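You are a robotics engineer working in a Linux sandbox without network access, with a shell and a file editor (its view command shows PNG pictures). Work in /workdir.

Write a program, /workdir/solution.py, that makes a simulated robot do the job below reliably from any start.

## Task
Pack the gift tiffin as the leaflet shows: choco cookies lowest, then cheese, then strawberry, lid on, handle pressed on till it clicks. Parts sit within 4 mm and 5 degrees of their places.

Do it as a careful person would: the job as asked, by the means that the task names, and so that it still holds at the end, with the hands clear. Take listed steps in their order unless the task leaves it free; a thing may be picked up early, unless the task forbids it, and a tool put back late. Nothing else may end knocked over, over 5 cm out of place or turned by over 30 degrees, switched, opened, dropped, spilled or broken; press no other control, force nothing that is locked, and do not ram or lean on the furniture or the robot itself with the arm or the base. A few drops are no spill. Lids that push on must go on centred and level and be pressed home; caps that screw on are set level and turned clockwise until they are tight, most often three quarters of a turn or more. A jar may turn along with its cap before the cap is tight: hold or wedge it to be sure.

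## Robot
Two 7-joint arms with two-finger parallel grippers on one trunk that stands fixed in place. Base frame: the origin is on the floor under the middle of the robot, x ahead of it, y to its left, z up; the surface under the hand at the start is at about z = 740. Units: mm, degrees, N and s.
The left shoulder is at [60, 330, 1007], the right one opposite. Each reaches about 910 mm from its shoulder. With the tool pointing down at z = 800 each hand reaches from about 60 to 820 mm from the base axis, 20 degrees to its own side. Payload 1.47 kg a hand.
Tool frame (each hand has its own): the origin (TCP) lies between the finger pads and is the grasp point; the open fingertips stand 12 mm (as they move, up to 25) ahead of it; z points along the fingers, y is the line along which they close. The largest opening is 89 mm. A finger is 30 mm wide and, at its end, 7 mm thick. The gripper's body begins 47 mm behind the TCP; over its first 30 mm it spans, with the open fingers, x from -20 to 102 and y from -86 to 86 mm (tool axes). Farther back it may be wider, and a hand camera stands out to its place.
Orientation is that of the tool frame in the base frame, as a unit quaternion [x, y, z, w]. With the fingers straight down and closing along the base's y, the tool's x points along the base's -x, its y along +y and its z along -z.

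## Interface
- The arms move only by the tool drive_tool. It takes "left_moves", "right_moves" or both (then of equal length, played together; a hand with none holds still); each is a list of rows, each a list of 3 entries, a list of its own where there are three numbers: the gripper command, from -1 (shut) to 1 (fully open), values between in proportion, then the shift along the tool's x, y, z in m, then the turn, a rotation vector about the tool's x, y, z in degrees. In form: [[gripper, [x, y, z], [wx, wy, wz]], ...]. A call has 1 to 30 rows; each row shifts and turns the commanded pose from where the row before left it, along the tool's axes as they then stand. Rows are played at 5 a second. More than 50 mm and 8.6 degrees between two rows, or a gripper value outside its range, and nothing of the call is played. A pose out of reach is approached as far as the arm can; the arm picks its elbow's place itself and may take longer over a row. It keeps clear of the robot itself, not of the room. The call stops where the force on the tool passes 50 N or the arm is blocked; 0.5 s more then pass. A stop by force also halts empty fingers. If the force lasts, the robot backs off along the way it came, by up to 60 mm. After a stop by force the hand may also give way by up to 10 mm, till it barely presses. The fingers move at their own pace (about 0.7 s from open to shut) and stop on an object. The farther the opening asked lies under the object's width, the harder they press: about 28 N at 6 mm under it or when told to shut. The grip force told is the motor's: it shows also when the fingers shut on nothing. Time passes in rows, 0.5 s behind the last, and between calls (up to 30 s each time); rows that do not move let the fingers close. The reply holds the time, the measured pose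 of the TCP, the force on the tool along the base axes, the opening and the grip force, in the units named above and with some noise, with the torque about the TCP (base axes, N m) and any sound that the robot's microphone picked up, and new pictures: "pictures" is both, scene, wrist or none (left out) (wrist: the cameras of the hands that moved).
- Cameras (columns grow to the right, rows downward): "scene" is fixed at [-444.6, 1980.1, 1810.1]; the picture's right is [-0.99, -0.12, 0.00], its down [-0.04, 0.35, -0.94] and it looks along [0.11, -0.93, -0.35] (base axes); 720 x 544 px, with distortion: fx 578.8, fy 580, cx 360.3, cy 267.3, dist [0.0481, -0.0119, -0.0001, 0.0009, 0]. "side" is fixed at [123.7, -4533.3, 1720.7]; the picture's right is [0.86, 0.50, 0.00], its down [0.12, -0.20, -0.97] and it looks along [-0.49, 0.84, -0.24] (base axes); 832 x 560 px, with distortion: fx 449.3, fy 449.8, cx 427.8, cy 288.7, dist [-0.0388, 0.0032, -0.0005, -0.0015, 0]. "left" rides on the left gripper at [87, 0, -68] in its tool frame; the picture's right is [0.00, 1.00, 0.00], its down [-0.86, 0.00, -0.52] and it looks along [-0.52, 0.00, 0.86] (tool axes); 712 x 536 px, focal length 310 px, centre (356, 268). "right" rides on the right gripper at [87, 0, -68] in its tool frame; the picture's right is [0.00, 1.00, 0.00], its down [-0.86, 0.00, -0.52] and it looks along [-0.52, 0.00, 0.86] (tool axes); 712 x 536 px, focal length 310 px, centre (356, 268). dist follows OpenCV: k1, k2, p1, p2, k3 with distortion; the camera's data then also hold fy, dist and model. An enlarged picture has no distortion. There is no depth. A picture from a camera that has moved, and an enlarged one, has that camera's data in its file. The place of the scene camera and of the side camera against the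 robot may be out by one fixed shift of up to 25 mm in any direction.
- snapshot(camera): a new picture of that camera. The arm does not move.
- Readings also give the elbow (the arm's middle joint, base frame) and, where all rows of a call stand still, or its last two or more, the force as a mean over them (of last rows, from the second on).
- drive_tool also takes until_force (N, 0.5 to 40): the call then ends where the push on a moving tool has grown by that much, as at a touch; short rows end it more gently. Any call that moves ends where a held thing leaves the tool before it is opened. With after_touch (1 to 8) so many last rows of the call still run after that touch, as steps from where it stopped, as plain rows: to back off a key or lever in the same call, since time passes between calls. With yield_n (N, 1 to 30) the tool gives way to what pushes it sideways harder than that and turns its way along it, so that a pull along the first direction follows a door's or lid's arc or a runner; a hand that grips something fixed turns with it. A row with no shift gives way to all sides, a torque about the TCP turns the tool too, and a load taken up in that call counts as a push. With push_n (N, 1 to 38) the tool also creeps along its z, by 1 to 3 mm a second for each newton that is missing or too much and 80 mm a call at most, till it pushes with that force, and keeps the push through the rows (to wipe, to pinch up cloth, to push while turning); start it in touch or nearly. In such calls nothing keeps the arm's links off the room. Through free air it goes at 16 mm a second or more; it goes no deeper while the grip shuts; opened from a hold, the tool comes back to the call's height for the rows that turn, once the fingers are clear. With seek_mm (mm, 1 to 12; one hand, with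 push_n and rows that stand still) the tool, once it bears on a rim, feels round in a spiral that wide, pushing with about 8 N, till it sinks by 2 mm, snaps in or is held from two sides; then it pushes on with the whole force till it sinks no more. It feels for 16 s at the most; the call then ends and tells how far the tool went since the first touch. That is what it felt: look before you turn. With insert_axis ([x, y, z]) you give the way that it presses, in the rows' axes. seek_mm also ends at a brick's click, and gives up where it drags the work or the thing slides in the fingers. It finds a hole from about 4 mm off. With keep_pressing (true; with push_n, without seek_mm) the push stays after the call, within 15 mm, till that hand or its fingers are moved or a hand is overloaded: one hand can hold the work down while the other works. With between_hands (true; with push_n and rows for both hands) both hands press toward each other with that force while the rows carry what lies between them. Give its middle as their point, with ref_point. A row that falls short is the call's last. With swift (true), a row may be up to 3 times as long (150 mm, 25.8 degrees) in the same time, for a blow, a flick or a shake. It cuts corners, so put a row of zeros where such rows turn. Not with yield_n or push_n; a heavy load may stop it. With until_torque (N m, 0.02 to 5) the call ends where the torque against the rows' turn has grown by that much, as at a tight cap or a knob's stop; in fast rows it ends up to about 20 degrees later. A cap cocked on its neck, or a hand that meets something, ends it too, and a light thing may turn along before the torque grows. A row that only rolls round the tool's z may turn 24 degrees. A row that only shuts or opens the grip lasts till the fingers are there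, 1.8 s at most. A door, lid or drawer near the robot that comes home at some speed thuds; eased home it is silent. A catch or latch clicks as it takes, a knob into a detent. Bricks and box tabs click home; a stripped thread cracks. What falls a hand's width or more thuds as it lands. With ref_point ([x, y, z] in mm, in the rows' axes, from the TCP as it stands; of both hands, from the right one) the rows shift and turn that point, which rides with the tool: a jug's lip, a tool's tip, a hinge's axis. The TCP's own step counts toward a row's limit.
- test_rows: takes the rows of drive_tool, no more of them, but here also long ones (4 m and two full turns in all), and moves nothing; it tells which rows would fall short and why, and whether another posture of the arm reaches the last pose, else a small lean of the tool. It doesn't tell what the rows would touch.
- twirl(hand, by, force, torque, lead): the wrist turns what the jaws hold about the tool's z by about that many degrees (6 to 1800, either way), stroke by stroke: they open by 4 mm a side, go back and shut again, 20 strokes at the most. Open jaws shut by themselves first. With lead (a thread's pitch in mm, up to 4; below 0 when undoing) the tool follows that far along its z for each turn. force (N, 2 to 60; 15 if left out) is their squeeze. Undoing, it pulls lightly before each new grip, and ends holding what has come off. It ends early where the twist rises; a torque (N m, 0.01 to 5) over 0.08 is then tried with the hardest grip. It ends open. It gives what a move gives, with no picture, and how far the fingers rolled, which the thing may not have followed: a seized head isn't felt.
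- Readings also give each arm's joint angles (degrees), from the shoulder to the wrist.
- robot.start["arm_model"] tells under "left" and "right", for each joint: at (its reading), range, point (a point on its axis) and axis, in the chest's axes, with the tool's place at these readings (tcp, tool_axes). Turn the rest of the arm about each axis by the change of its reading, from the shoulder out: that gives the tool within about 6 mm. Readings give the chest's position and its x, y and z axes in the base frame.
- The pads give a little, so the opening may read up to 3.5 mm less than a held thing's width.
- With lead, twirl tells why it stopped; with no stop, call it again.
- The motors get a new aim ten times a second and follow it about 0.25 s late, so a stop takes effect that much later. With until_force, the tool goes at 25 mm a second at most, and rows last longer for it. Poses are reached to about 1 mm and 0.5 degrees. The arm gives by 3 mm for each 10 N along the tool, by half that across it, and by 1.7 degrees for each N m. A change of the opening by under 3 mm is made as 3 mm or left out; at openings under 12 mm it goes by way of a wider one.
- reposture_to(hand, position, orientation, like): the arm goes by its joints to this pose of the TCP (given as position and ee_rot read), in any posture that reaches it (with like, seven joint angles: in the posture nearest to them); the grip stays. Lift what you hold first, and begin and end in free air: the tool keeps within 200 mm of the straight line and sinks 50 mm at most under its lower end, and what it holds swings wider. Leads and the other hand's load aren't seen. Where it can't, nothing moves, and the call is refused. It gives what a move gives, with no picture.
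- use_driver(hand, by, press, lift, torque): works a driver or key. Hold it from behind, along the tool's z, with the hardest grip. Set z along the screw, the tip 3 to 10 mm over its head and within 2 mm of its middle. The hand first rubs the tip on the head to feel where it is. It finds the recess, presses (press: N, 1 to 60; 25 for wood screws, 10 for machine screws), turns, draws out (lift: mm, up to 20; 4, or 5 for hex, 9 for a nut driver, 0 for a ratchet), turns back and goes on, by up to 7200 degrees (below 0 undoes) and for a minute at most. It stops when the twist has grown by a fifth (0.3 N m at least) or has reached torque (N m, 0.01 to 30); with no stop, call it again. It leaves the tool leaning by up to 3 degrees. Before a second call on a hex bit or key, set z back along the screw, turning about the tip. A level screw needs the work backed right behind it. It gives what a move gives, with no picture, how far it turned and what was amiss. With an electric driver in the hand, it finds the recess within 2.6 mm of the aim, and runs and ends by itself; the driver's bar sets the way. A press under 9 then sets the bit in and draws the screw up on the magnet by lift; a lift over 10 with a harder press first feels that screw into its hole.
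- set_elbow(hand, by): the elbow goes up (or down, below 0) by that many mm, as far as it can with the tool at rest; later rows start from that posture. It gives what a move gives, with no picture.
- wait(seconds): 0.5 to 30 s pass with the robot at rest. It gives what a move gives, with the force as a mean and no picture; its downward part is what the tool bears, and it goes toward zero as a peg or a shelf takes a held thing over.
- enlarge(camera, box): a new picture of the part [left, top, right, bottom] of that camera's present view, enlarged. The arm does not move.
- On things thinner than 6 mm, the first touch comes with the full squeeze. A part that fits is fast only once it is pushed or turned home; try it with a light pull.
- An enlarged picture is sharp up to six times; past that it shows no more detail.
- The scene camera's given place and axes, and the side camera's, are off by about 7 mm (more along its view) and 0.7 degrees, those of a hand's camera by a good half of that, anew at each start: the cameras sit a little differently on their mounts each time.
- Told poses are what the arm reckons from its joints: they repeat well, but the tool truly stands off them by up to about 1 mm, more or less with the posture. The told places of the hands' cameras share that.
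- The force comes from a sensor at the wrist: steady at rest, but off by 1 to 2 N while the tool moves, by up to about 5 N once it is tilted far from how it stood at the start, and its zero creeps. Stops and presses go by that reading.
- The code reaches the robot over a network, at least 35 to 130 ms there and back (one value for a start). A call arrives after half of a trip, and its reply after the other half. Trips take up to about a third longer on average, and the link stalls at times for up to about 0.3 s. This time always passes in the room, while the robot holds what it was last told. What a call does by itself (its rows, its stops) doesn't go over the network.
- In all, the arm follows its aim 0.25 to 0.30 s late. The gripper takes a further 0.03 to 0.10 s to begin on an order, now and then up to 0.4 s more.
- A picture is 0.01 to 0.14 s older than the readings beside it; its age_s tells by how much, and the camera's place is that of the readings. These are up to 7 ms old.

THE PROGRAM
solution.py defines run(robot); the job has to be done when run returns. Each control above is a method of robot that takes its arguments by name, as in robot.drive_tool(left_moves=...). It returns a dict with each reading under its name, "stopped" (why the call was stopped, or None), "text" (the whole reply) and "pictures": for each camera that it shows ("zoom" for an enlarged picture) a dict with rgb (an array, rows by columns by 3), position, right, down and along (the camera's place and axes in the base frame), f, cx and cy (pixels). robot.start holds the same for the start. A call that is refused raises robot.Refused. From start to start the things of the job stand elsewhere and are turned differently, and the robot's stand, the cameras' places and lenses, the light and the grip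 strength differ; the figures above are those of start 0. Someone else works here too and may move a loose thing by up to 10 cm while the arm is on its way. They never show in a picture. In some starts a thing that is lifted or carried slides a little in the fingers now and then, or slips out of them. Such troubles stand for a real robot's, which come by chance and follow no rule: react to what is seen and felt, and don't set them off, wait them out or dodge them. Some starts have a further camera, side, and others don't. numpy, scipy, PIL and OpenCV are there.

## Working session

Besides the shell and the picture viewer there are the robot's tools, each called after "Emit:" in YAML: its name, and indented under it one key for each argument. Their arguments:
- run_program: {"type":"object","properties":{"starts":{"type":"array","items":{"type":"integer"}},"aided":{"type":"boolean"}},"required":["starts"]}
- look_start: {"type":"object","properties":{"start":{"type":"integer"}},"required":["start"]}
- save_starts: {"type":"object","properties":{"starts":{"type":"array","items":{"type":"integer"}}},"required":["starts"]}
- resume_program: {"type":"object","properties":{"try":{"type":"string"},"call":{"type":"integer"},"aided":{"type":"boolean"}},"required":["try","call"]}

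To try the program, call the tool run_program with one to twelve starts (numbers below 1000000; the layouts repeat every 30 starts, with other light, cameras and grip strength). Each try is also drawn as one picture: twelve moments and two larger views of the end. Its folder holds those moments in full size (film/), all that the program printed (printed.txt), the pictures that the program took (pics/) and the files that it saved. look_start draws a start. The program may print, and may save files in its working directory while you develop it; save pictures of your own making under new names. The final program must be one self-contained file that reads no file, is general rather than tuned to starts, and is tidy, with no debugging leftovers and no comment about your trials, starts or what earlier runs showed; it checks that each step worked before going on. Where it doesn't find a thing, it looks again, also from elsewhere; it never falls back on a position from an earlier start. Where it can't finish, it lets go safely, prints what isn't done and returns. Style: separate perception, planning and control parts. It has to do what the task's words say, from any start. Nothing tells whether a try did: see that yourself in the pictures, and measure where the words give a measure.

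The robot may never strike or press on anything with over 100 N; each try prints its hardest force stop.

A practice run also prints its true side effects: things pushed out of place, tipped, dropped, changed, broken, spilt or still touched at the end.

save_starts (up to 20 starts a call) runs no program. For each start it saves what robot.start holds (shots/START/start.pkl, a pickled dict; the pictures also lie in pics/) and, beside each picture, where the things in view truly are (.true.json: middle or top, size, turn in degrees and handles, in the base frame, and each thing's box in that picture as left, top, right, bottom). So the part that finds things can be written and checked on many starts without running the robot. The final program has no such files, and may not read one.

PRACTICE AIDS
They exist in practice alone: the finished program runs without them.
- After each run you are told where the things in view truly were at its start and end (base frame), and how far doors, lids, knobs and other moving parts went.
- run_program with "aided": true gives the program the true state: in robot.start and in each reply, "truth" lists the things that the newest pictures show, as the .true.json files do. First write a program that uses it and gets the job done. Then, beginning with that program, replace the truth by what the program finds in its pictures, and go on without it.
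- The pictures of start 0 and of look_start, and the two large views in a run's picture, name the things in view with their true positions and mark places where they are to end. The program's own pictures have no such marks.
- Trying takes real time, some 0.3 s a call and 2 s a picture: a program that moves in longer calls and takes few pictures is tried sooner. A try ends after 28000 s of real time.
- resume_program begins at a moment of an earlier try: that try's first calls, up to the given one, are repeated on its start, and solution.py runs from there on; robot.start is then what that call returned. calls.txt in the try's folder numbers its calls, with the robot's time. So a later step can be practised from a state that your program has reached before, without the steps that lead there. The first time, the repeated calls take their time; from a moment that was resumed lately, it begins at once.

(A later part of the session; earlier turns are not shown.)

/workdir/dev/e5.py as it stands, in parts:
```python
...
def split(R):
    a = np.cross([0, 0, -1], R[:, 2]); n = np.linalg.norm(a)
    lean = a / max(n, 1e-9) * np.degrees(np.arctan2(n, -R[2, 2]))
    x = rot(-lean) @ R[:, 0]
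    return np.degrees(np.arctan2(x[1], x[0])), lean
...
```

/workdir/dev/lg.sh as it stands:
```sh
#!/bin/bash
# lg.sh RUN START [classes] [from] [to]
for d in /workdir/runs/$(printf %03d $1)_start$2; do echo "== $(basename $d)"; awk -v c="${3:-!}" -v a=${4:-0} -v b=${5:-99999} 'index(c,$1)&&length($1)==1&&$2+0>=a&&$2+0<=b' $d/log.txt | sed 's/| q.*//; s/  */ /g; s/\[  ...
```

Emit:
run_program:
  starts: [131,132,133,134,135,136,137,138,139,140,141,142]

```text
start 131: the program ran to its end; ended at 569 s after 256 calls; force stops 0; side effects: none; picture: runs/046_start131/film.png
truly, at the start (base frame, mm): tiffin carrier frame middle [430.0, 264.0, 820.0], turned -175.0 degrees; enamel tin middle [331.0, 471.0, 762.0], turned 4.0 degrees; choco cookie stack middle [225.0, -143.0, 754.0], turned -12.0 degrees; enamel tin middle [510.0, 455.0, 762.0], turned -77.0 degrees; cheese cookie stack middle [296.0, 159.0, 754.0], turned 8.0 degrees; enamel tin middle [349.0, 678.0, 762.0], turned 109.0 degrees; strawberry cookie stack middle [237.0, 56.0, 754.0], turned 176.0 degrees; enamel lid middle [421.0, 87.0, 756.0], turned 33.0 degrees; carrying handle middle [375.0, -94.0, 762.0], turned -41.0 degrees; handle rest middle [351.0, -127.0, 752.0], turned -68.0 degrees; tiffin leaflet middle [721.0, 213.0, 873.0], turned -79.0 degrees
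truly, at the end (base frame, mm): tiffin carrier frame middle [430.0, 264.0, 820.0], turned -175.0 degrees; enamel tin middle [431.0, 263.0, 809.0], turned 5.0 degrees; choco cookie stack middle [431.0, 263.0, 766.0], turned 35.0 degrees; enamel tin middle [430.0, 264.0, 767.0], turned -175.0 degrees; cheese cookie stack middle [430.0, 264.0, 808.0], turned 22.0 degrees; enamel tin middle [431.0, 264.0, 851.0], turned 5.0 degrees; strawberry cookie stack middle [428.0, 263.0, 850.0], turned -134.0 degrees; enamel lid middle [429.0, 264.0, 884.0], turned 53.0 degrees; carrying handle middle [430.0, 264.0, 921.0], turned -175.0 degrees
The tiffin is packed and its handle has clicked.
cpu 43

start 132: the program ran to its end; ended at 609 s after 279 calls; force stops 0; side effects: none; picture: runs/046_start132/film.png
truly, at the start (base frame, mm): tiffin carrier frame middle [488.0, 230.0, 820.0], turned 8.0 degrees; enamel tin middle [358.0, 437.0, 762.0], turned -73.0 degrees; choco cookie stack middle [353.0, 189.0, 754.0], turned 83.0 degrees; enamel tin middle [523.0, 490.0, 762.0], turned -12.0 degrees; cheese cookie stack middle [336.0, 26.0, 754.0], turned 131.0 degrees; enamel tin middle [475.0, 676.0, 762.0], turned -176.0 degrees; strawberry cookie stack middle [438.0, 3.0, 754.0], turned 4.0 degrees; enamel lid middle [528.0, 102.0, 756.0], turned -100.0 degrees; carrying handle middle [359.0, -108.0, 748.0], turned 163.0 degrees; handle rest middle [520.0, -50.0, 752.0], turned -90.0 degrees
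truly, at the end (base frame, mm): tiffin carrier frame middle [489.0, 230.0, 820.0], turned 7.0 degrees; enamel tin middle [490.0, 230.0, 767.0], turned -173.0 degrees; choco cookie stack middle [489.0, 230.0, 766.0], turned 74.0 degrees; enamel tin middle [490.0, 229.0, 809.0], turned 7.0 degrees; cheese cookie stack middle [489.0, 230.0, 808.0], turned 152.0 degrees; enamel tin middle [490.0, 230.0, 851.0], turned -173.0 degrees; strawberry cookie stack middle [489.0, 230.0, 850.0], turned 10.0 degrees; enamel lid middle [489.0, 230.0, 884.0], turned -59.0 degrees; carrying handle middle [489.0, 230.0, 921.0], turned -173.0 degrees; pineapple roll pack middle [430.0, -840.0, 749.0], turned -5.0 degrees
The tiffin is packed and its handle has clicked.
cpu 44

start 133: the program ran to its end; ended at 587 s after 265 calls; force stops 0; side effects: none; picture: runs/046_start133/film.png
truly, at the start (base frame, mm): tiffin carrier frame middle [547.0, 284.0, 820.0], turned -2.0 degrees; enamel tin middle [312.0, 407.0, 762.0], turned 173.0 degrees; choco cookie stack middle [291.0, 210.0, 754.0], turned -11.0 degrees; enamel tin middle [475.0, 565.0, 762.0], turned 170.0 degrees; cheese cookie stack middle [292.0, 57.0, 754.0], turned -128.0 degrees; enamel tin middle [337.0, 607.0, 762.0], turned 91.0 degrees; strawberry cookie stack middle [439.0, 52.0, 754.0], turned 128.0 degrees; enamel lid middle [392.0, 207.0, 756.0], turned 98.0 degrees; carrying handle middle [474.0, -105.0, 756.0], turned -57.0 degrees; handle rest middle [565.0, -99.0, 752.0], turned -102.0 degrees
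truly, at the end (base frame, mm): tiffin carrier frame middle [548.0, 284.0, 820.0], turned -2.0 degrees; enamel tin middle [549.0, 283.0, 767.0], turned 178.0 degrees; choco cookie stack middle [549.0, 283.0, 766.0], turned -19.0 degrees; enamel tin middle [549.0, 283.0, 809.0], turned 178.0 degrees; cheese cookie stack middle [548.0, 283.0, 808.0], turned -117.0 degrees; enamel tin middle [548.0, 284.0, 851.0], turned -2.0 degrees; strawberry cookie stack middle [548.0, 283.0, 850.0], turned 163.0 degrees; enamel lid middle [547.0, 283.0, 884.0], turned 114.0 degrees; carrying handle middle [548.0, 284.0, 921.0], turned 178.0 degrees; pineapple roll pack middle [430.0, -840.0, 749.0], turned -5.0 degrees
The tiffin is packed and its handle has clicked.
cpu 43

start 134: the program ran to its end; ended at 555 s after 260 calls; force stops 0; side effects: none; picture: runs/046_start134/film.png
truly, at the start (base frame, mm): tiffin carrier frame middle [397.0, 119.0, 820.0], turned 86.0 degrees; enamel tin middle [336.0, 281.0, 762.0], turned 85.0 degrees; choco cookie stack middle [292.0, 116.0, 754.0], turned 85.0 degrees; enamel tin middle [513.0, 306.0, 762.0], turned -117.0 degrees; cheese cookie stack middle [258.0, -65.0, 754.0], turned 10.0 degrees; enamel tin middle [419.0, 558.0, 762.0], turned 26.0 degrees; strawberry cookie stack middle [539.0, 62.0, 754.0], turned 11.0 degrees; enamel lid middle [420.0, -40.0, 756.0], turned 90.0 degrees; carrying handle middle [324.0, -302.0, 748.0], turned -174.0 degrees; handle rest middle [470.0, -200.0, 752.0], turned -90.0 degrees; tiffin leaflet middle [718.0, 65.0, 873.0], turned -94.0 degrees
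truly, at the end (base frame, mm): tiffin carrier frame middle [397.0, 118.0, 820.0], turned 86.0 degrees; enamel tin middle [397.0, 118.0, 767.0], turned 86.0 degrees; choco cookie stack middle [397.0, 118.0, 766.0], turned 18.0 degrees; enamel tin middle [398.0, 118.0, 809.0], turned 86.0 degrees; cheese cookie stack middle [397.0, 119.0, 808.0], turned 12.0 degrees; enamel tin middle [397.0, 118.0, 851.0], turned -94.0 degrees; strawberry cookie stack middle [397.0, 118.0, 850.0], turned -4.0 degrees; enamel lid middle [397.0, 119.0, 884.0], turned 85.0 degrees; carrying handle middle [397.0, 118.0, 921.0], turned 86.0 degrees
The tiffin is packed and its handle has clicked.
cpu 43

start 135: the program ran to its end; ended at 747 s after 338 calls; force stops 0; side effects: none; picture: runs/046_start135/film.png
truly, at the start (base frame, mm): tiffin carrier frame middle [427.0, -16.0, 820.0], turned -92.0 degrees; enamel tin middle [424.0, 266.0, 762.0], turned -76.0 degrees; choco cookie stack middle [559.0, -269.0, 754.0], turned 155.0 degrees; enamel tin middle [583.0, 274.0, 762.0], turned -101.0 degrees; cheese cookie stack middle [466.0, -221.0, 754.0], turned 12.0 degrees; enamel tin middle [564.0, 511.0, 762.0], turned 104.0 degrees; strawberry cookie stack middle [446.0, -344.0, 754.0], turned 91.0 degrees; enamel lid middle [642.0, 51.0, 756.0], turned 90.0 degrees; carrying handle middle [709.0, -192.0, 754.0], turned -82.0 degrees; handle rest middle [717.0, -142.0, 752.0], turned -75.0 degrees
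truly, at the end (base frame, mm): tiffin carrier frame middle [428.0, -16.0, 820.0], turned -93.0 degrees; enamel tin middle [428.0, -17.0, 767.0], turned -92.0 degrees; choco cookie stack middle [428.0, -16.0, 766.0], turned -154.0 degrees; enamel tin middle [428.0, -17.0, 809.0], turned 88.0 degrees; cheese cookie stack middle [427.0, -16.0, 808.0], turned 4.0 degrees; enamel tin middle [428.0, -16.0, 851.0], turned -93.0 degrees; strawberry cookie stack middle [428.0, -16.0, 850.0], turned 160.0 degrees; enamel lid middle [428.0, -16.0, 884.0], turned 69.0 degrees; carrying handle middle [428.0, -16.0, 921.0], turned 87.0 degrees
Trying again with the handle: the fingers did not get down around the handle
Trying again with the handle: the fingers did not get down around the handle
The tiffin is packed and its handle has clicked.
cpu 62

start 136: the program ran to its end; ended at 718 s after 330 calls; force stops 0; side effects: none; picture: runs/046_start136/film.png
truly, at the start (base frame, mm): tiffin carrier frame middle [553.0, 238.0, 820.0], turned 44.0 degrees; enamel tin middle [373.0, 365.0, 762.0], turned 46.0 degrees; choco cookie stack middle [366.0, 192.0, 754.0], turned 75.0 degrees; enamel tin middle [572.0, 474.0, 762.0], turned -44.0 degrees; cheese cookie stack middle [464.0, -115.0, 754.0], turned -32.0 degrees; enamel tin middle [395.0, 649.0, 762.0], turned 158.0 degrees; strawberry cookie stack middle [449.0, 108.0, 754.0], turned -100.0 degrees; enamel lid middle [617.0, 60.0, 756.0], turned -8.0 degrees; carrying handle middle [588.0, -214.0, 754.0], turned -32.0 degrees; handle rest middle [581.0, -136.0, 752.0], turned -102.0 degrees; tiffin leaflet middle [831.0, 178.0, 873.0], turned -82.0 degrees
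truly, at the end (base frame, mm): tiffin carrier frame middle [554.0, 238.0, 820.0], turned 44.0 degrees; enamel tin middle [554.0, 238.0, 767.0], turned 45.0 degrees; choco cookie stack middle [553.0, 239.0, 766.0], turned 117.0 degrees; enamel tin middle [555.0, 238.0, 809.0], turned 44.0 degrees; cheese cookie stack middle [553.0, 239.0, 808.0], turned 26.0 degrees; enamel tin middle [553.0, 239.0, 851.0], turned -135.0 degrees; strawberry cookie stack middle [552.0, 238.0, 850.0], turned -77.0 degrees; enamel lid middle [552.0, 239.0, 884.0], turned 28.0 degrees; carrying handle middle [554.0, 238.0, 921.0], turned -136.0 degrees
Trying again with the lid: stopped in row 5 (left hand): the held thing left the tool; the commanded pose is now the measured one
Trying again with the handle: stopped in row 30 (right hand): the held thing left the tool; the commanded pose is now the measured one
The tiffin is packed and its handle has clicked.
cpu 54

start 137: the program ran to its end; ended at 611 s after 276 calls; force stops 0; side effects: none; picture: runs/046_start137/film.png
truly, at the start (base frame, mm): tiffin carrier frame middle [511.0, 59.0, 820.0], turned 81.0 degrees; enamel tin middle [390.0, 296.0, 762.0], turned 56.0 degrees; choco cookie stack middle [627.0, -190.0, 754.0], turned 17.0 degrees; enamel tin middle [573.0, 256.0, 762.0], turned -65.0 degrees; cheese cookie stack middle [383.0, -55.0, 754.0], turned -51.0 degrees; enamel tin middle [445.0, 508.0, 762.0], turned -169.0 degrees; strawberry cookie stack middle [621.0, 21.0, 754.0], turned -94.0 degrees; enamel lid middle [496.0, -81.0, 756.0], turned 90.0 degrees; carrying handle middle [387.0, -326.0, 753.0], turned 45.0 degrees; handle rest middle [435.0, -238.0, 752.0], turned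 -70.0 degrees
truly, at the end (base frame, mm): tiffin carrier frame middle [511.0, 59.0, 820.0], turned 80.0 degrees; enamel tin middle [512.0, 59.0, 809.0], turned -100.0 degrees; choco cookie stack middle [512.0, 59.0, 766.0], turned 61.0 degrees; enamel tin middle [511.0, 58.0, 767.0], turned -99.0 degrees; cheese cookie stack middle [511.0, 59.0, 808.0], turned -65.0 degrees; enamel tin middle [510.0, 59.0, 851.0], turned 80.0 degrees; strawberry cookie stack middle [510.0, 59.0, 850.0], turned -156.0 degrees; enamel lid middle [509.0, 59.0, 884.0], turned 93.0 degrees; carrying handle middle [511.0, 59.0, 921.0], turned 80.0 degrees
The tiffin is packed and its handle has clicked.
cpu 43

start 138: the program ran to its end; ended at 620 s after 276 calls; force stops 0; side effects: none; picture: runs/046_start138/film.png
truly, at the start (base frame, mm): tiffin carrier frame middle [505.0, 239.0, 820.0], turned 33.0 degrees; enamel tin middle [320.0, 481.0, 762.0], turned 86.0 degrees; choco cookie stack middle [397.0, -49.0, 754.0], turned -162.0 degrees; enamel tin middle [503.0, 423.0, 762.0], turned 167.0 degrees; cheese cookie stack middle [328.0, -162.0, 754.0], turned 29.0 degrees; enamel tin middle [558.0, 677.0, 762.0], turned -10.0 degrees; strawberry cookie stack middle [343.0, 301.0, 754.0], turned -170.0 degrees; enamel lid middle [333.0, 126.0, 756.0], turned -176.0 degrees; carrying handle middle [557.0, -56.0, 754.0], turned -135.0 degrees; handle rest middle [511.0, -144.0, 752.0], turned -107.0 degrees; tiffin leaflet middle [789.0, 318.0, 873.0], turned -84.0 degrees
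truly, at the end (base frame, mm): tiffin carrier frame middle [506.0, 238.0, 820.0], turned 33.0 degrees; enamel tin middle [506.0, 238.0, 809.0], turned 32.0 degrees; choco cookie stack middle [505.0, 237.0, 766.0], turned -106.0 degrees; enamel tin middle [507.0, 238.0, 767.0], turned -147.0 degrees; cheese cookie stack middle [506.0, 236.0, 808.0], turned 86.0 degrees; enamel tin middle [506.0, 238.0, 851.0], turned 33.0 degrees; enamel lid middle [505.0, 239.0, 884.0], turned -142.0 degrees; carrying handle middle [506.0, 238.0, 921.0], turned -147.0 degrees
The tiffin is packed and its handle has clicked.
cpu 45

start 139: the program ran to its end; ended at 648 s after 290 calls; force stops 0; side effects: none; picture: runs/046_start139/film.png
truly, at the start (base frame, mm): tiffin carrier frame middle [279.0, 249.0, 820.0], turned 32.0 degrees; enamel tin middle [278.0, 548.0, 762.0], turned -69.0 degrees; choco cookie stack middle [419.0, -162.0, 754.0], turned -10.0 degrees; enamel tin middle [466.0, 513.0, 762.0], turned 6.0 degrees; cheese cookie stack middle [256.0, 42.0, 754.0], turned -138.0 degrees; enamel tin middle [285.0, 762.0, 762.0], turned 86.0 degrees; strawberry cookie stack middle [442.0, 184.0, 754.0], turned 53.0 degrees; enamel lid middle [486.0, 332.0, 756.0], turned -145.0 degrees; carrying handle middle [477.0, 13.0, 756.0], turned -87.0 degrees; handle rest middle [526.0, -62.0, 752.0], turned -63.0 degrees; tiffin leaflet middle [727.0, 280.0, 873.0], turned -83.0 degrees
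truly, at the end (base frame, mm): tiffin carrier frame middle [280.0, 248.0, 820.0], turned 31.0 degrees; enamel tin middle [280.0, 247.0, 767.0], turned 31.0 degrees; choco cookie stack middle [280.0, 247.0, 766.0], turned 54.0 degrees; enamel tin middle [280.0, 247.0, 809.0], turned 31.0 degrees; enamel tin middle [280.0, 248.0, 851.0], turned 31.0 degrees; strawberry cookie stack middle [279.0, 247.0, 850.0], turned 87.0 degrees; enamel lid middle [279.0, 248.0, 884.0], turned -156.0 degrees; carrying handle middle [280.0, 248.0, 921.0], turned -149.0 degrees; pineapple roll pack middle [380.0, -840.0, 749.0], turned -5.0 degrees
Trying again with the choco cookies: the choco cookies had moved
The tiffin is packed and its handle has clicked.
cpu 44

start 140: the program ran to its end; ended at 581 s after 265 calls; force stops 0; side effects: none; picture: runs/046_start140/film.png
truly, at the start (base frame, mm): tiffin carrier frame middle [500.0, 270.0, 820.0], turned -90.0 degrees; enamel tin middle [387.0, 497.0, 762.0], turned -168.0 degrees; choco cookie stack middle [347.0, -207.0, 754.0], turned -176.0 degrees; enamel tin middle [584.0, 442.0, 762.0], turned -16.0 degrees; cheese cookie stack middle [446.0, -141.0, 754.0], turned -143.0 degrees; enamel tin middle [426.0, 684.0, 762.0], turned 5.0 degrees; strawberry cookie stack middle [630.0, 291.0, 754.0], turned -164.0 degrees; enamel lid middle [368.0, 131.0, 756.0], turned -52.0 degrees; carrying handle middle [453.0, -4.0, 748.0], turned 161.0 degrees; handle rest middle [570.0, -100.0, 752.0], turned -90.0 degrees; tiffin leaflet middle [823.0, 323.0, 873.0], turned -84.0 degrees
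truly, at the end (base frame, mm): tiffin carrier frame middle [501.0, 269.0, 820.0], turned -89.0 degrees; enamel tin middle [502.0, 268.0, 809.0], turned 91.0 degrees; choco cookie stack middle [501.0, 269.0, 766.0], turned 178.0 degrees; enamel tin middle [502.0, 268.0, 767.0], turned -89.0 degrees; cheese cookie stack middle [501.0, 269.0, 808.0], turned -146.0 degrees; enamel tin middle [501.0, 269.0, 851.0], turned -89.0 degrees; strawberry cookie stack middle [501.0, 269.0, 850.0], turned 127.0 degrees; enamel lid middle [500.0, 269.0, 884.0], turned -30.0 degrees; carrying handle middle [501.0, 269.0, 921.0], turned 91.0 degrees
The tiffin is packed and its handle has clicked.
cpu 43

start 141: the program ran to its end; ended at 657 s after 285 calls; force stops 0; side effects: none; picture: runs/046_start141/film.png
truly, at the start (base frame, mm): tiffin carrier frame middle [611.0, 94.0, 820.0], turned 1.0 degrees; enamel tin middle [498.0, 260.0, 762.0], turned -40.0 degrees; choco cookie stack middle [639.0, -64.0, 754.0], turned 170.0 degrees; enamel tin middle [469.0, 429.0, 762.0], turned 169.0 degrees; cheese cookie stack middle [521.0, -68.0, 754.0], turned -172.0 degrees; enamel tin middle [447.0, 619.0, 762.0], turned 97.0 degrees; strawberry cookie stack middle [393.0, -129.0, 754.0], turned 74.0 degrees; enamel lid middle [420.0, -335.0, 756.0], turned -179.0 degrees; carrying handle middle [321.0, 5.0, 748.0], turned -108.0 degrees; handle rest middle [570.0, -200.0, 752.0], turned -90.0 degrees; tiffin leaflet middle [841.0, 80.0, 873.0], turned -92.0 degrees
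truly, at the end (base frame, mm): tiffin carrier frame middle [612.0, 94.0, 820.0], turned 1.0 degrees; enamel tin middle [612.0, 94.0, 767.0], turned 1.0 degrees; choco cookie stack middle [612.0, 94.0, 766.0], turned -136.0 degrees; enamel tin middle [612.0, 94.0, 809.0], turned -179.0 degrees; cheese cookie stack middle [612.0, 94.0, 808.0], turned -167.0 degrees; enamel tin middle [611.0, 94.0, 851.0], turned 0.0 degrees; strawberry cookie stack middle [612.0, 94.0, 850.0], turned 106.0 degrees; enamel lid middle [611.0, 95.0, 884.0], turned -122.0 degrees; carrying handle middle [612.0, 94.0, 921.0], turned -179.0 degrees
The tiffin is packed and its handle has clicked.
cpu 48

start 142: the program ran to its end; ended at 583 s after 266 calls; force stops 0; side effects: none; picture: runs/046_start142/film.png
truly, at the start (base frame, mm): tiffin carrier frame middle [530.0, 66.0, 820.0], turned -133.0 degrees; enamel tin middle [413.0, 350.0, 762.0], turned -137.0 degrees; choco cookie stack middle [344.0, -133.0, 754.0], turned -59.0 degrees; enamel tin middle [332.0, 145.0, 762.0], turned 36.0 degrees; cheese cookie stack middle [383.0, -261.0, 754.0], turned -177.0 degrees; enamel tin middle [606.0, 290.0, 762.0], turned 106.0 degrees; strawberry cookie stack middle [374.0, -344.0, 754.0], turned -174.0 degrees; enamel lid middle [528.0, -92.0, 756.0], turned 18.0 degrees; carrying handle middle [611.0, -237.0, 759.0], turned 12.0 degrees; handle rest middle [637.0, -277.0, 752.0], turned -94.0 degrees
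truly, at the end (base frame, mm): tiffin carrier frame middle [530.0, 66.0, 820.0], turned -133.0 degrees; enamel tin middle [530.0, 66.0, 851.0], turned -134.0 degrees; choco cookie stack middle [530.0, 65.0, 766.0], turned 20.0 degrees; enamel tin middle [530.0, 66.0, 767.0], turned 47.0 degrees; cheese cookie stack middle [530.0, 65.0, 808.0], turned -107.0 degrees; enamel tin middle [531.0, 66.0, 809.0], turned -133.0 degrees; strawberry cookie stack middle [530.0, 66.0, 850.0], turned -134.0 degrees; enamel lid middle [529.0, 66.0, 884.0], turned 23.0 degrees; carrying handle middle [530.0, 66.0, 921.0], turned -133.0 degrees
The tiffin is packed and its handle has clicked.
cpu 42
```

```bash
cd /workdir/dev; grep -h 'locate_in_seat \(straw\|cheese\)' /workdir/runs/046_start13[89]/log.txt | cut -c1-110; ./lg.sh 46 135 '!>+.' 183 262 | cut -c1-150 | awk '/pick handle/{p=1} p' | grep -v 'repos' | head -60
```

```text
+ 117 best locate_in_seat cheese 0.86 0.80 vis 0.74 hue 0.02 moved [-0.4 -2.5 -1.1] tilt 1.4 
+ 171 best locate_in_seat strawberry 0.91 0.82 vis 0.73 hue 0.03 moved [-1.2 -1.  -0.9] tilt 2.4 
+ 146 best locate_in_seat cheese 0.83 0.80 vis 0.74 hue 0.02 moved [-0.9 -0.2 -1.4] tilt 1.2 
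+ 203 best locate_in_seat strawberry 0.89 0.79 vis 0.72 hue 0.04 moved [-0.8 -0.7 -1.7] tilt 0.4 
> 228 pick handle right
. 229 t505 drive l n16 [379.5 559.7 1100.2] e [-0.5 -0.3 0.2] 0.2 F [-0.1 0.5 0.] w 34.3 0.1 
. 230 t506 drive l n2 [379.6 559.7 1100.2] e [-0.2 -0.2 0.1] 0.1 F [0.1 0.6 -0.1] w 34.3 0.0 
. 232 t509 drive l n3 [379.9 559.7 1101.1] e [0. -0.2 1.] 0.4 F [0. 0.2 -0.2] w 34.3 0.1 
. 233 t513 drive r n18 [736.3 -246.7 983.] e [0.6 0.5 -2.] 0.4 F [0.4 -0.2 -0.7] w 88.4 0.0 
+ 234 fit follow carrying 0.63 0.80 vis 1.00 hue 0.05 moved [0.1 -1. 0.1] 
. 235 t521 drive r n20 [731.1 -253.5 818.6] e [-0.7 -1.1 -0.9] 0.2 F [0.2 0. -0.5] w 30.4 0.1 
+ 236 fit follow carrying 0.57 0.78 vis 0.68 hue 0.05 moved [-0. -0.3 -0.4] 
. 237 t525 drive r n18 [736.1 -249.2 774.1] e [-0.4 -1.3 -0.7] 0.3 F [0.3 0. -0.5] w 30.4 0.1 
. 238 t527 drive r n4 [736.1 -249.2 774.2] e [-0.4 -1.3 -0.6] 0.4 F [0.5 0. -0.4] w 13.3 27.6 
. 239 t529 drive r n8 [736.6 -249. 844.8] e [0.1 -1.1 -0.] 0.2 F [0.3 0.2 -0.9] w 13.3 27.6 
! 240 held carrying 0.86 0.87 vis 0.57 hue 0.04 slid [-0.6 -0. 0.7] [-0.4 3.6 -0.] 
! 240 lay_down right
. 241 t532 drive r n9 [572.7 -213.1 842.4] e [0. -0.9 -0.1] 0.3 F [0.2 0.2 -1.] w 13.3 27.6 
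+ 242 held carrying 0.84 0.77 vis 0.57 hue 0.08 slid [0. -0. -0.1] [0.2 0.2 0.] 
. 243 t536 drive r n9 [572.6 -212.6 784.5] e [-0.1 -0.4 0.1] 0.2 F [0.3 0.2 -0.8] w 12.8 28.2 
+ 244 t539 drive r n26 [573.6 -212.2 773.6] e [0.9 -0. 13.2] 0.2 F [0.2 0.1 -0.2] w 12.8 27.9 TOUCH 
. 245 t540 drive r n4 [573.6 -212.3 773.6] e [0. -0.1 0.] 0.1 F [0.1 0.2 -0.4] w 30.4 0.0 
. 246 t542 drive r n7 [574.8 -212.5 793.5] e [-0.2 -0.4 -0.1] 0.1 F [0.1 0. -0.5] w 30.4 0.0 
. 247 t544 drive r n7 [576.1 -212.3 813.9] e [-0.3 -0.3 0.4] 0.1 F [0.1 0.1 -0.4] w 30.4 0.1 
! 247 hunt handle
. 248 t547 drive r n11 [477.2 -228.1 1047.7] e [-0.5 0.4 0.5] 0.3 F [0.6 0.2 -0.6] w 88.7 0.0 
. 250 t549 drive r n5 [479.1 -125.5 1046.9] e [-1.5 0.9 -0.3] 0.1 F [0.6 0.1 -0.5] w 88.7 0.0 
! 251 locate handle True locate_lost [517.2 -163.8 747.3] moved 3 
> 251 pick handle right
. 252 t556 drive r n12 [522.1 -192.8 985.1] e [-0.1 0.2 0.1] 0.4 F [0.2 0. -0.3] w 88.7 0.2 
+ 253 fit follow carrying 0.82 0.79 vis 1.00 hue 0.03 moved [0.3 -0.7 0.] 
. 254 t564 drive r n20 [522.6 -196. 810.7] e [-0.4 -0.7 0.] 0.3 F [0.2 0. -0.3] w 29.9 0.1 
+ 255 fit follow carrying 0.89 0.73 vis 1.00 hue 0.11 moved [0. -0.3 -0.7] 
+ 256 t568 drive r n18 [523.4 -194.2 765.7] e [0.4 -0.3 0.7] 0.3 F [0.2 0. -0.4] w 29.9 0.0 TOUCH 
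! 256 TROUBLE the fingers did not get down around the handle
> 256 recover handle
+ 257 t570 wait l n0 [380.1 559.5 1101.1] e [0.2 -0.3 0.7] 0.3 F [0. 0.5 0.1] w 34.3 0.0 
. 258 t575 drive r n24 [523.8 -193.8 985.8] e [0.4 0.4 0.8] 0.0 F [0.2 0. -0.5] w 29.9 0.0 
! 258 hunt handle
. 259 t578 drive r n13 [479.4 -229.2 1047.8] e [0.1 -0.2 0.6] 0.1 F [0.5 0.3 -0.5] w 88.4 0.0 
. 261 t580 drive r n5 [482. -126.2 1047.4] e [-0.1 0.6 0.2] 0.2 F [0.5 0.1 -0.7] w 88.4 0.1 
! 262 locate handle True locate_lost [517.8 -163.5 742.7] moved 4 
> 262 pick handle right
```

```bash
cd /workdir/dev; grep 'locate handle True' /workdir/runs/0{1[4-9],2?,3?,4?}_start*/log.txt 2>/dev/null | grep ERR | grep -v 'survey\|listcomp' | sed 's#/workdir/runs/##; s#/log.txt:##; s/  */ /g; s/locate handle True//; s/moved [0-9]*//' | cut -c1-130; echo; grep -h 'locate handle True' /workdir/runs/0{2?,3?,4?}_start*/log.txt 2>/dev/null | grep ERR | grep 'survey\|listcomp' | python -c "
import sys,re,numpy as np
v=[[float(x) for x in re.search(r'ERR \[([^\]]*)',l).group(1).split()] for l in sys.stdin]; print(len(v),np.percentile(v,(0,5,50,95,100),axis=0).round(1).T)"
```

```text
014_start37! 350  hunt [ 477.2 -133.1 746.9]  ERR [ 50.2 -133.3 -152.9] yaw 3.6 tilt 109.4/4
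014_start37! 366  hunt [ 476.8 -151.3 746.8]  ERR [ 51. -151. -158.2] yaw -2.5 tilt 97.0/4
014_start37! 380  hunt [ 476.7 -147.8 750.6]  ERR [ 51.1 -146.6 -155.5] yaw -0.5 tilt 94.6/4
014_start37! 394  hunt [ 477. -128.3 752. ]  ERR [ 49. -129.4 -145.5] yaw 1.9 tilt 115.3/4
014_start37! 409  hunt [ 478.2 -148. 743.6]  ERR [ 52.3 -147.8 -160.7] yaw -2.9 tilt 98.7/4
014_start37! 462  hunt [ 477.5 -139.5 748.3]  ERR [ 3.1 -136.5 -161. ] yaw -0.9 tilt 86.9/4
015_start38! 192  follow [ 540.1 -185.2 745.2]  ERR [-1.1 -2.2 -3.4] yaw 1.5 tilt 88.5/88
015_start38! 199  hunt [ 540.3 -182. 750.5]  ERR [-0.7 0.3 1.9] yaw -0.2 tilt 88.5/88
015_start38! 209  hunt [ 540.4 -181.9 750.8]  ERR [-0.6 0.4 1.8] yaw -0.2 tilt 87.7/88
015_start45! 204  hunt [ 684.1 -194. 748.3]  ERR [-0.7 0.9 -3.3] yaw -1.0 tilt 95.6/97
015_start45! 209  hunt [ 683.9 -194.1 752.6]  ERR [-1. 0.9 1.8] yaw -0.4 tilt 97.5/97
015_start45! 214  hunt [ 684.3 -193.9 748.1]  ERR [-0.5 1. -3.3] yaw -0.9 tilt 95.9/97
015_start49! 44  refresh [453.6 14.2 746.3]  ERR [ 0.1 2.3 -3. ] yaw -0.1 tilt 105.9/108
015_start49! 192  hunt [454.9 10.3 747.5]  ERR [ 1. -1.3 -0.7] yaw 0.1 tilt 108.7/108
015_start51! 254  hunt [524.2 4.6 746.2]  ERR [-0.9 0.4 1.5] yaw 1.1 tilt 102.4/93
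016_start51! 292  hunt [463.9 16.4 750. ]  ERR [-1. 0.3 0.7] yaw -0.4 tilt 87.0/88
017_start45! 231  hunt [ 514.7 -163.7 748.9]  ERR [-2.2 0.5 0.2] yaw -0.3 tilt 88.3/88
017_start55! 284  hunt [537.7 -52.9 787. ]  ERR [18.9 -3.2 28.6] yaw 0.4 tilt 126.6/0
017_start55! 286  follow [533.4 -61.3 779. ]  ERR [ 19. -13.7 4.4] yaw 0.7 tilt 86.2/0
017_start55! 295  hunt [536.7 -51.6 784.4]  ERR [-20.7 8.5 -2.3] yaw 0.3 tilt 56.0/0
017_start55! 297  follow [534.2 -59. 780.7]  ERR [19.6 -9.4 13.6] yaw 0.5 tilt 103.9/0
017_start55! 300  follow [ 646.9 -101.2 760.8]  ERR [131.5 -56.2 -15.5] yaw -6.2 tilt 82.4/0
017_start55! 306  hunt [533.3 -53.3 789.4]  ERR [18.7 2.4 23.6] yaw 10.9 tilt 106.9/0
017_start55! 308  follow [535.2 -64.9 780.6]  ERR [-25. -3.6 15. ] yaw -0.6 tilt 107.5/0
017_start55! 317  hunt [535.8 -54.9 791.6]  ERR [-25.9 5.2 19.8] yaw 1.2 tilt 92.9/0
017_start55! 319  follow [533. -63.4 776.3]  ERR [ 16.9 -17.4 -4.1] yaw 0.6 tilt 72.4/0
017_start55! 321  follow [532.9 -64.3 781.8]  ERR [-26.7 -4.7 18.7] yaw 0.2 tilt 113.9/0
019_start72! 220  hunt [ 374.8 -128.2 747. ]  ERR [-1. -0.5 1.4] yaw -0.6 tilt 95.5/88
020_start75! 251  hunt [ 516.4 -184.8 745.6]  ERR [ 0.4 0.9 -1.8] yaw 0.9 tilt 91.3/88
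020_start76! 222  hunt [597.2 -32.5 753.4]  ERR [-1.3 -0.4 0.9] yaw -0.2 tilt 93.5/94
022_start45! 232  hunt [ 515.1 -164.5 750.3]  ERR [-1.9 0.9 0.3] yaw 0.3 tilt 85.1/88
024_start51! 364  hunt [313.2 8.9 743. ]  ERR [-0.8 -0. -7.6] yaw 0.6 tilt 83.8/88
024_start51! 380  hunt [313.8 9.5 750.2]  ERR [-0.1 0.8 0.3] yaw 0.3 tilt 85.6/88
024_start79! 351  hunt [458.2 13. 751. ]  ERR [-1. -0.3 0.5] yaw 0.2 tilt 100.7/100
024_start83! 339  hunt [448.8 102.7 748.1]  ERR [-0.9 -1.2 -0.3] yaw 0.2 tilt 89.2/88
024_start86! 368  hunt [468.7 102.6 748.6]  ERR [-0.8 -1.3 -0.8] yaw -0.2 tilt 86.7/88
027_start103! 238  hunt [427.1 -66.7 749.8]  ERR [-0.6 0. -0.2] yaw -0.5 tilt 85.2/88
027_start103! 252  hunt [425.2 -64.7 750.3]  ERR [-0.4 0.4 3.7] yaw -0.3 tilt 93.2/88
027_start103! 267  hunt [602.6 -70.6 762.9]  ERR [-0.5 -0.3 0.5] yaw -0.3 tilt 81.9/82
027_start105! 246  hunt [ 516.2 -163.9 750.2]  ERR [-0.8 0.5 0.2] yaw 0.3 tilt 85.3/88
037_start8! 348  locate_lost [547.2 192.2 748.4]  ERR [-0.8 -0. 0.5] yaw -0.2 tilt 90.2/88
037_start8! 354  locate_lost [547.2 191.8 749.4]  ERR [-0.8 -0.5 1.1] yaw -0.2 tilt 89.3/88
037_start8! 360  locate_lost [547.2 191.7 751.3]  ERR [-0.9 -0.5 1.7] yaw -0.1 tilt 86.4/88
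037_start8! 380  locate_lost [547.1 195.4 749.8]  ERR [ 0.3 -0.5 0.5] yaw 0.1 tilt 86.8/88
037_start8! 399  locate_lost [406.1 -19.9 748.9]  ERR [-0.2 -0.1 -1. ] yaw -0.2 tilt 85.6/88
038_start13! 269  locate_lost [487.5 87.5 747.7]  ERR [ 1.3 -0.9 -0.7] yaw -0.2 tilt 89.1/88
038_start13! 305  locate_lost [466.9 -19.2 747.2]  ERR [ 0.6 -0.8 -1.6] yaw 0.5 tilt 88.2/88
039_start15! 298  locate_lost [ 515.2 -161.2 748.7]  ERR [0.4 1.7 1.8] yaw 0.4 tilt 92.6/88
039_start16! 317  locate_lost [561. 174.3 750. ]  ERR [ -8. 15.4 -16.3] yaw 0.4 tilt 103.5/163
039_start16! 319  follow [564.9 176.4 742.5]  ERR [ -4.8 17.9 -30.9] yaw 2.1 tilt 86.7/163
039_start16! 322  follow [574.6 159.4 742.4]  ERR [-8.7 -4.5 -9.5] yaw 3.0 tilt 85.5/93
039_start16! 328  locate_lost [581.5 163.4 748.6]  ERR [-0.2 0.4 0.8] yaw -0.3 tilt 95.0/93
039_start16! 330  follow [582.6 162.1 741.5]  ERR [ 0.5 -1.1 -9.8] yaw 1.0 tilt 87.0/93
039_start16! 339  locate_lost [581.5 163.7 749. ]  ERR [-0.2 0.7 0.4] yaw -0.1 tilt 93.2/93
039_start16! 343  follow [579.7 163. 746.1]  ERR [-2.1 -0.6 1.2] yaw 0.2 tilt 101.9/93
039_start16! 358  locate_lost [443.9 0.3 748.8]  ERR [-0.4 0.1 -0.7] yaw -0.4 tilt 86.6/88
039_start17! 331  locate_lost [381.6 -6.9 798. ]  ERR [1.6 1.1 0.5] yaw 0.1 tilt 0.0/0
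039_start18! 302  locate_lost [629.6 62. 747.7]  ERR [-0.7 0.4 -1.5] yaw -0.7 tilt 87.1/88
039_start19! 385  locate_lost [211.6 198.2 744.8]  ERR [-1.4 -0.8 -5.6] yaw 1.6 tilt 84.5/88
039_start20! 278  locate_lost [429.5 230.1 747.9]  ERR [-1.7 -0.2 -1.2] yaw -0.5 tilt 87.4/88
039_start20! 297  locate_lost [484.7 83.5 747.9]  ERR [-1.4 -0.7 -1.2] yaw -0.2 tilt 87.6/88
040_start22! 301  locate_lost [ 431.8 -105.6 748.5]  ERR [-0.4 0. -1.1] yaw 0.7 tilt 86.2/88
040_start23! 275  locate_lost [459.5 -46.7 748.5]  ERR [-0.9 0.9 -0.7] yaw 0.8 tilt 87.2/88
040_start25! 356  locate_lost [555.5 137.1 749.9]  ERR [ 1.6 1. -1.2] yaw 0.2 tilt 87.4/90

97 [[-2.5 -1.6 -0.4  1.   1.5]
 [-2.4 -1.1 -0.1  0.9  2. ]
 [-2.  -1.6  0.1  1.2  3.6]]
```

```bash
cd /workdir/dev; wc -l src/*.py; grep -n "def fit_lying" -A70 src/3_perception.py
```

```text
   85 src/1_geometry.py
  213 src/2_shapes.py
  595 src/3_perception.py
  427 src/4_planning.py
  149 src/5_control.py
  456 src/6_job.py
 1925 total
329:def fit_lying(shape, views, guess):
330-    """Fits a handle that lies on either of its sides."""
331-    guesses = [guess @ spin(side * X) @ make_pose(slide * X, (a, 0, b)) for side, slide, a, b
332-               in itertools.product((0, 180), (-9, 0, 9), (-8, 8), (-8, 8))]
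333-    return best_fit(shape, views, guesses, ANYHOW, hops=20)
334-
335-
336-def fit_toppled(shape, views, guess):
337-    """Fits a tin that stands on the edge of its foot, however far it leans."""
338-    axes = guess @ shift(y=-20) @ spin(-tilt_of(guess) * X)
339-    guesses = [axes @ make_pose((x, y + lean, 0), lean * X) @ inverse(axes) @ guess
340-               for x, y, lean in itertools.product((-9, 0, 9), repeat=3)]
341-    return best_fit(shape, views, guesses, (10, 10, 1, 10, 0, 10), axes, hops=40)
342-
343-
344-def fit_details(shape, views, guess):
345-    """Fits a leaning shape of which only the turn about its axis is still unknown."""
346-    guesses = [guess @ spin(yaw * Z) for yaw in shape.detail_yaws]
347-    return best_fit(shape, views, guesses, ANYHOW, hops=20)
348-
349-
350-def fit_leaning(shape, views, guess):
351-    """Fits a round shape that leans a little, first by its rim alone."""
352-    middle = make_pose(shape.middle)
353-    rim = Shape(colourless(placed(inverse(middle), shape.main)), shape.hue)
354-    guesses = [guess @ middle @ make_pose((x, y, 0), rotation(yaw * Z) @ (20 * X)) for x, y, yaw
355-               in itertools.product((-7, 0, 7), (-7, 0, 7), range(0, 360, 60))]
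356-    pose = best_fit(rim, views, guesses, ANYHOW, hops=30).pose @ inverse(middle)
357-    if pose[2, 3] < TABLE + 2 and tilt_of(pose) < 4:
358-        return fit_level(shape, views, shift(*pose[:2, 3], TABLE))
359-    return fit_details(shape, views, pose)
360-
361-
362-def find_shape(shape, views, low, high, count, dropped=False):
363-    """Good fits of a shape within a rectangle, the best first.
364-
365-    A dropped part may lean or have toppled; that is believed only if two views show it.
366-    """
367-    searches = {fit_level: [STANDING if shape is HANDLE else np.eye(4)]}
368-    if shape is HANDLE:
369-        searches[fit_lying] = [shift(z=level) @ LYING for level in (0, 8, 16)]
370-    elif shape is TOPPLED_TIN:
371-        searches, count = {fit_toppled: [tipped(angle) for angle in (0, 22, 44)]}, count + 3
372-    elif dropped and shape in (TIN, LID):
373-        searches[fit_leaning] = [shift(z=level) for level in (5, *range(15, 160, 15))]
374-    rated = []
375-    for fitter, stances in searches.items():
376-        for guess in spot_shape(shape, views, low, high, stances, count):
377-            fit = fitter(shape, best_views(views, transform(guess, shape.points)), guess)
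378-            doubtful = dropped and (fitter is fit_leaning or shape is TOPPLED_TIN)
379-            if fit.good and (fit.views * fit.in_sight > 1.5 or not doubtful):
380-                rated.append((fit.score - 0.1 * doubtful, fit))
381-    return [fit for _, fit in sorted(rated, key=lambda pair: -pair[0])]
382-
383-
384-def find_leaflet(spots):
385-    """Points all over the leaflet, from the spots that lie on a board which leans back."""
386-    lean, width, height = 0.58, 430, 265
387-    spots = spots[(spots[:, 2] > TABLE + 30) & (spots[:, 2] < TABLE + height) & (spots[:, 0] > 400)]
388-    best = np.zeros((0, 2)), 0
389-    for yaw in np.arange(-45, 45, 0.5):
390-        local = (spots - TABLE * Z) @ rotation(yaw * Z)
391-        foot = local[:, 0] - lean * local[:, 2]
392-        counts, limits = np.histogram(foot, np.arange(300, 1200, 4))
393-        on_board = np.abs(foot - limits[counts.argmax()] - 2) < 4
394-        if on_board.sum() > len(best[0]):
395-            best = np.c_[foot, local[:, 1]][on_board], yaw
396-    if len(best[0]) < 30:
397-        return np.zeros((0, 3))
398-    foot, (right, left) = best[0][:, 0].mean(), np.percentile(best[0][:, 1], (1, 99))
399-    y, z = np.mgrid[min(right, left - width + 20):max(left, right + width - 20):10, 0:height + 6:10]
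```

```bash
cd /workdir/dev; cat build.sh; cat ed.py; awk 'length>100' src/*.py; grep -n "^def \|^class \|^    def " src/*.py | wc -l
```

```text
#!/bin/bash
cd /workdir/dev; cat src/[0-9]_*.py "$@" > /workdir/solution.py; python -c "import sys; sys.path.insert(0,'/workdir'); import solution"; wc -l /workdir/solution.py
def sub(f,a,b):
    f='/workdir/dev/'+({'1':'src/1_geometry.py','2':'src/2_shapes.py','3':'src/3_perception.py','4':'src/4_planning.py','5':'src/5_control.py','6':'src/6_job.py'}.get(f,f))
    s=open(f).read(); assert s.count(a)==1,(f,a,s.count(a)); open(f,'w').write(s.replace(a,b))
def between(f,a,b,new):
    f='/workdir/dev/'+({'1':'src/1_geometry.py','2':'src/2_shapes.py','3':'src/3_perception.py','4':'src/4_planning.py','5':'src/5_control.py','6':'src/6_job.py'}.get(f,f))
    s=open(f).read(); assert s.count(a)==1,(f,a,s.count(a)); i=s.index(a); j=s.index(b,i+1) if b else len(s); open(f,'w').write(s[:i]+new+s[j:])
196
```

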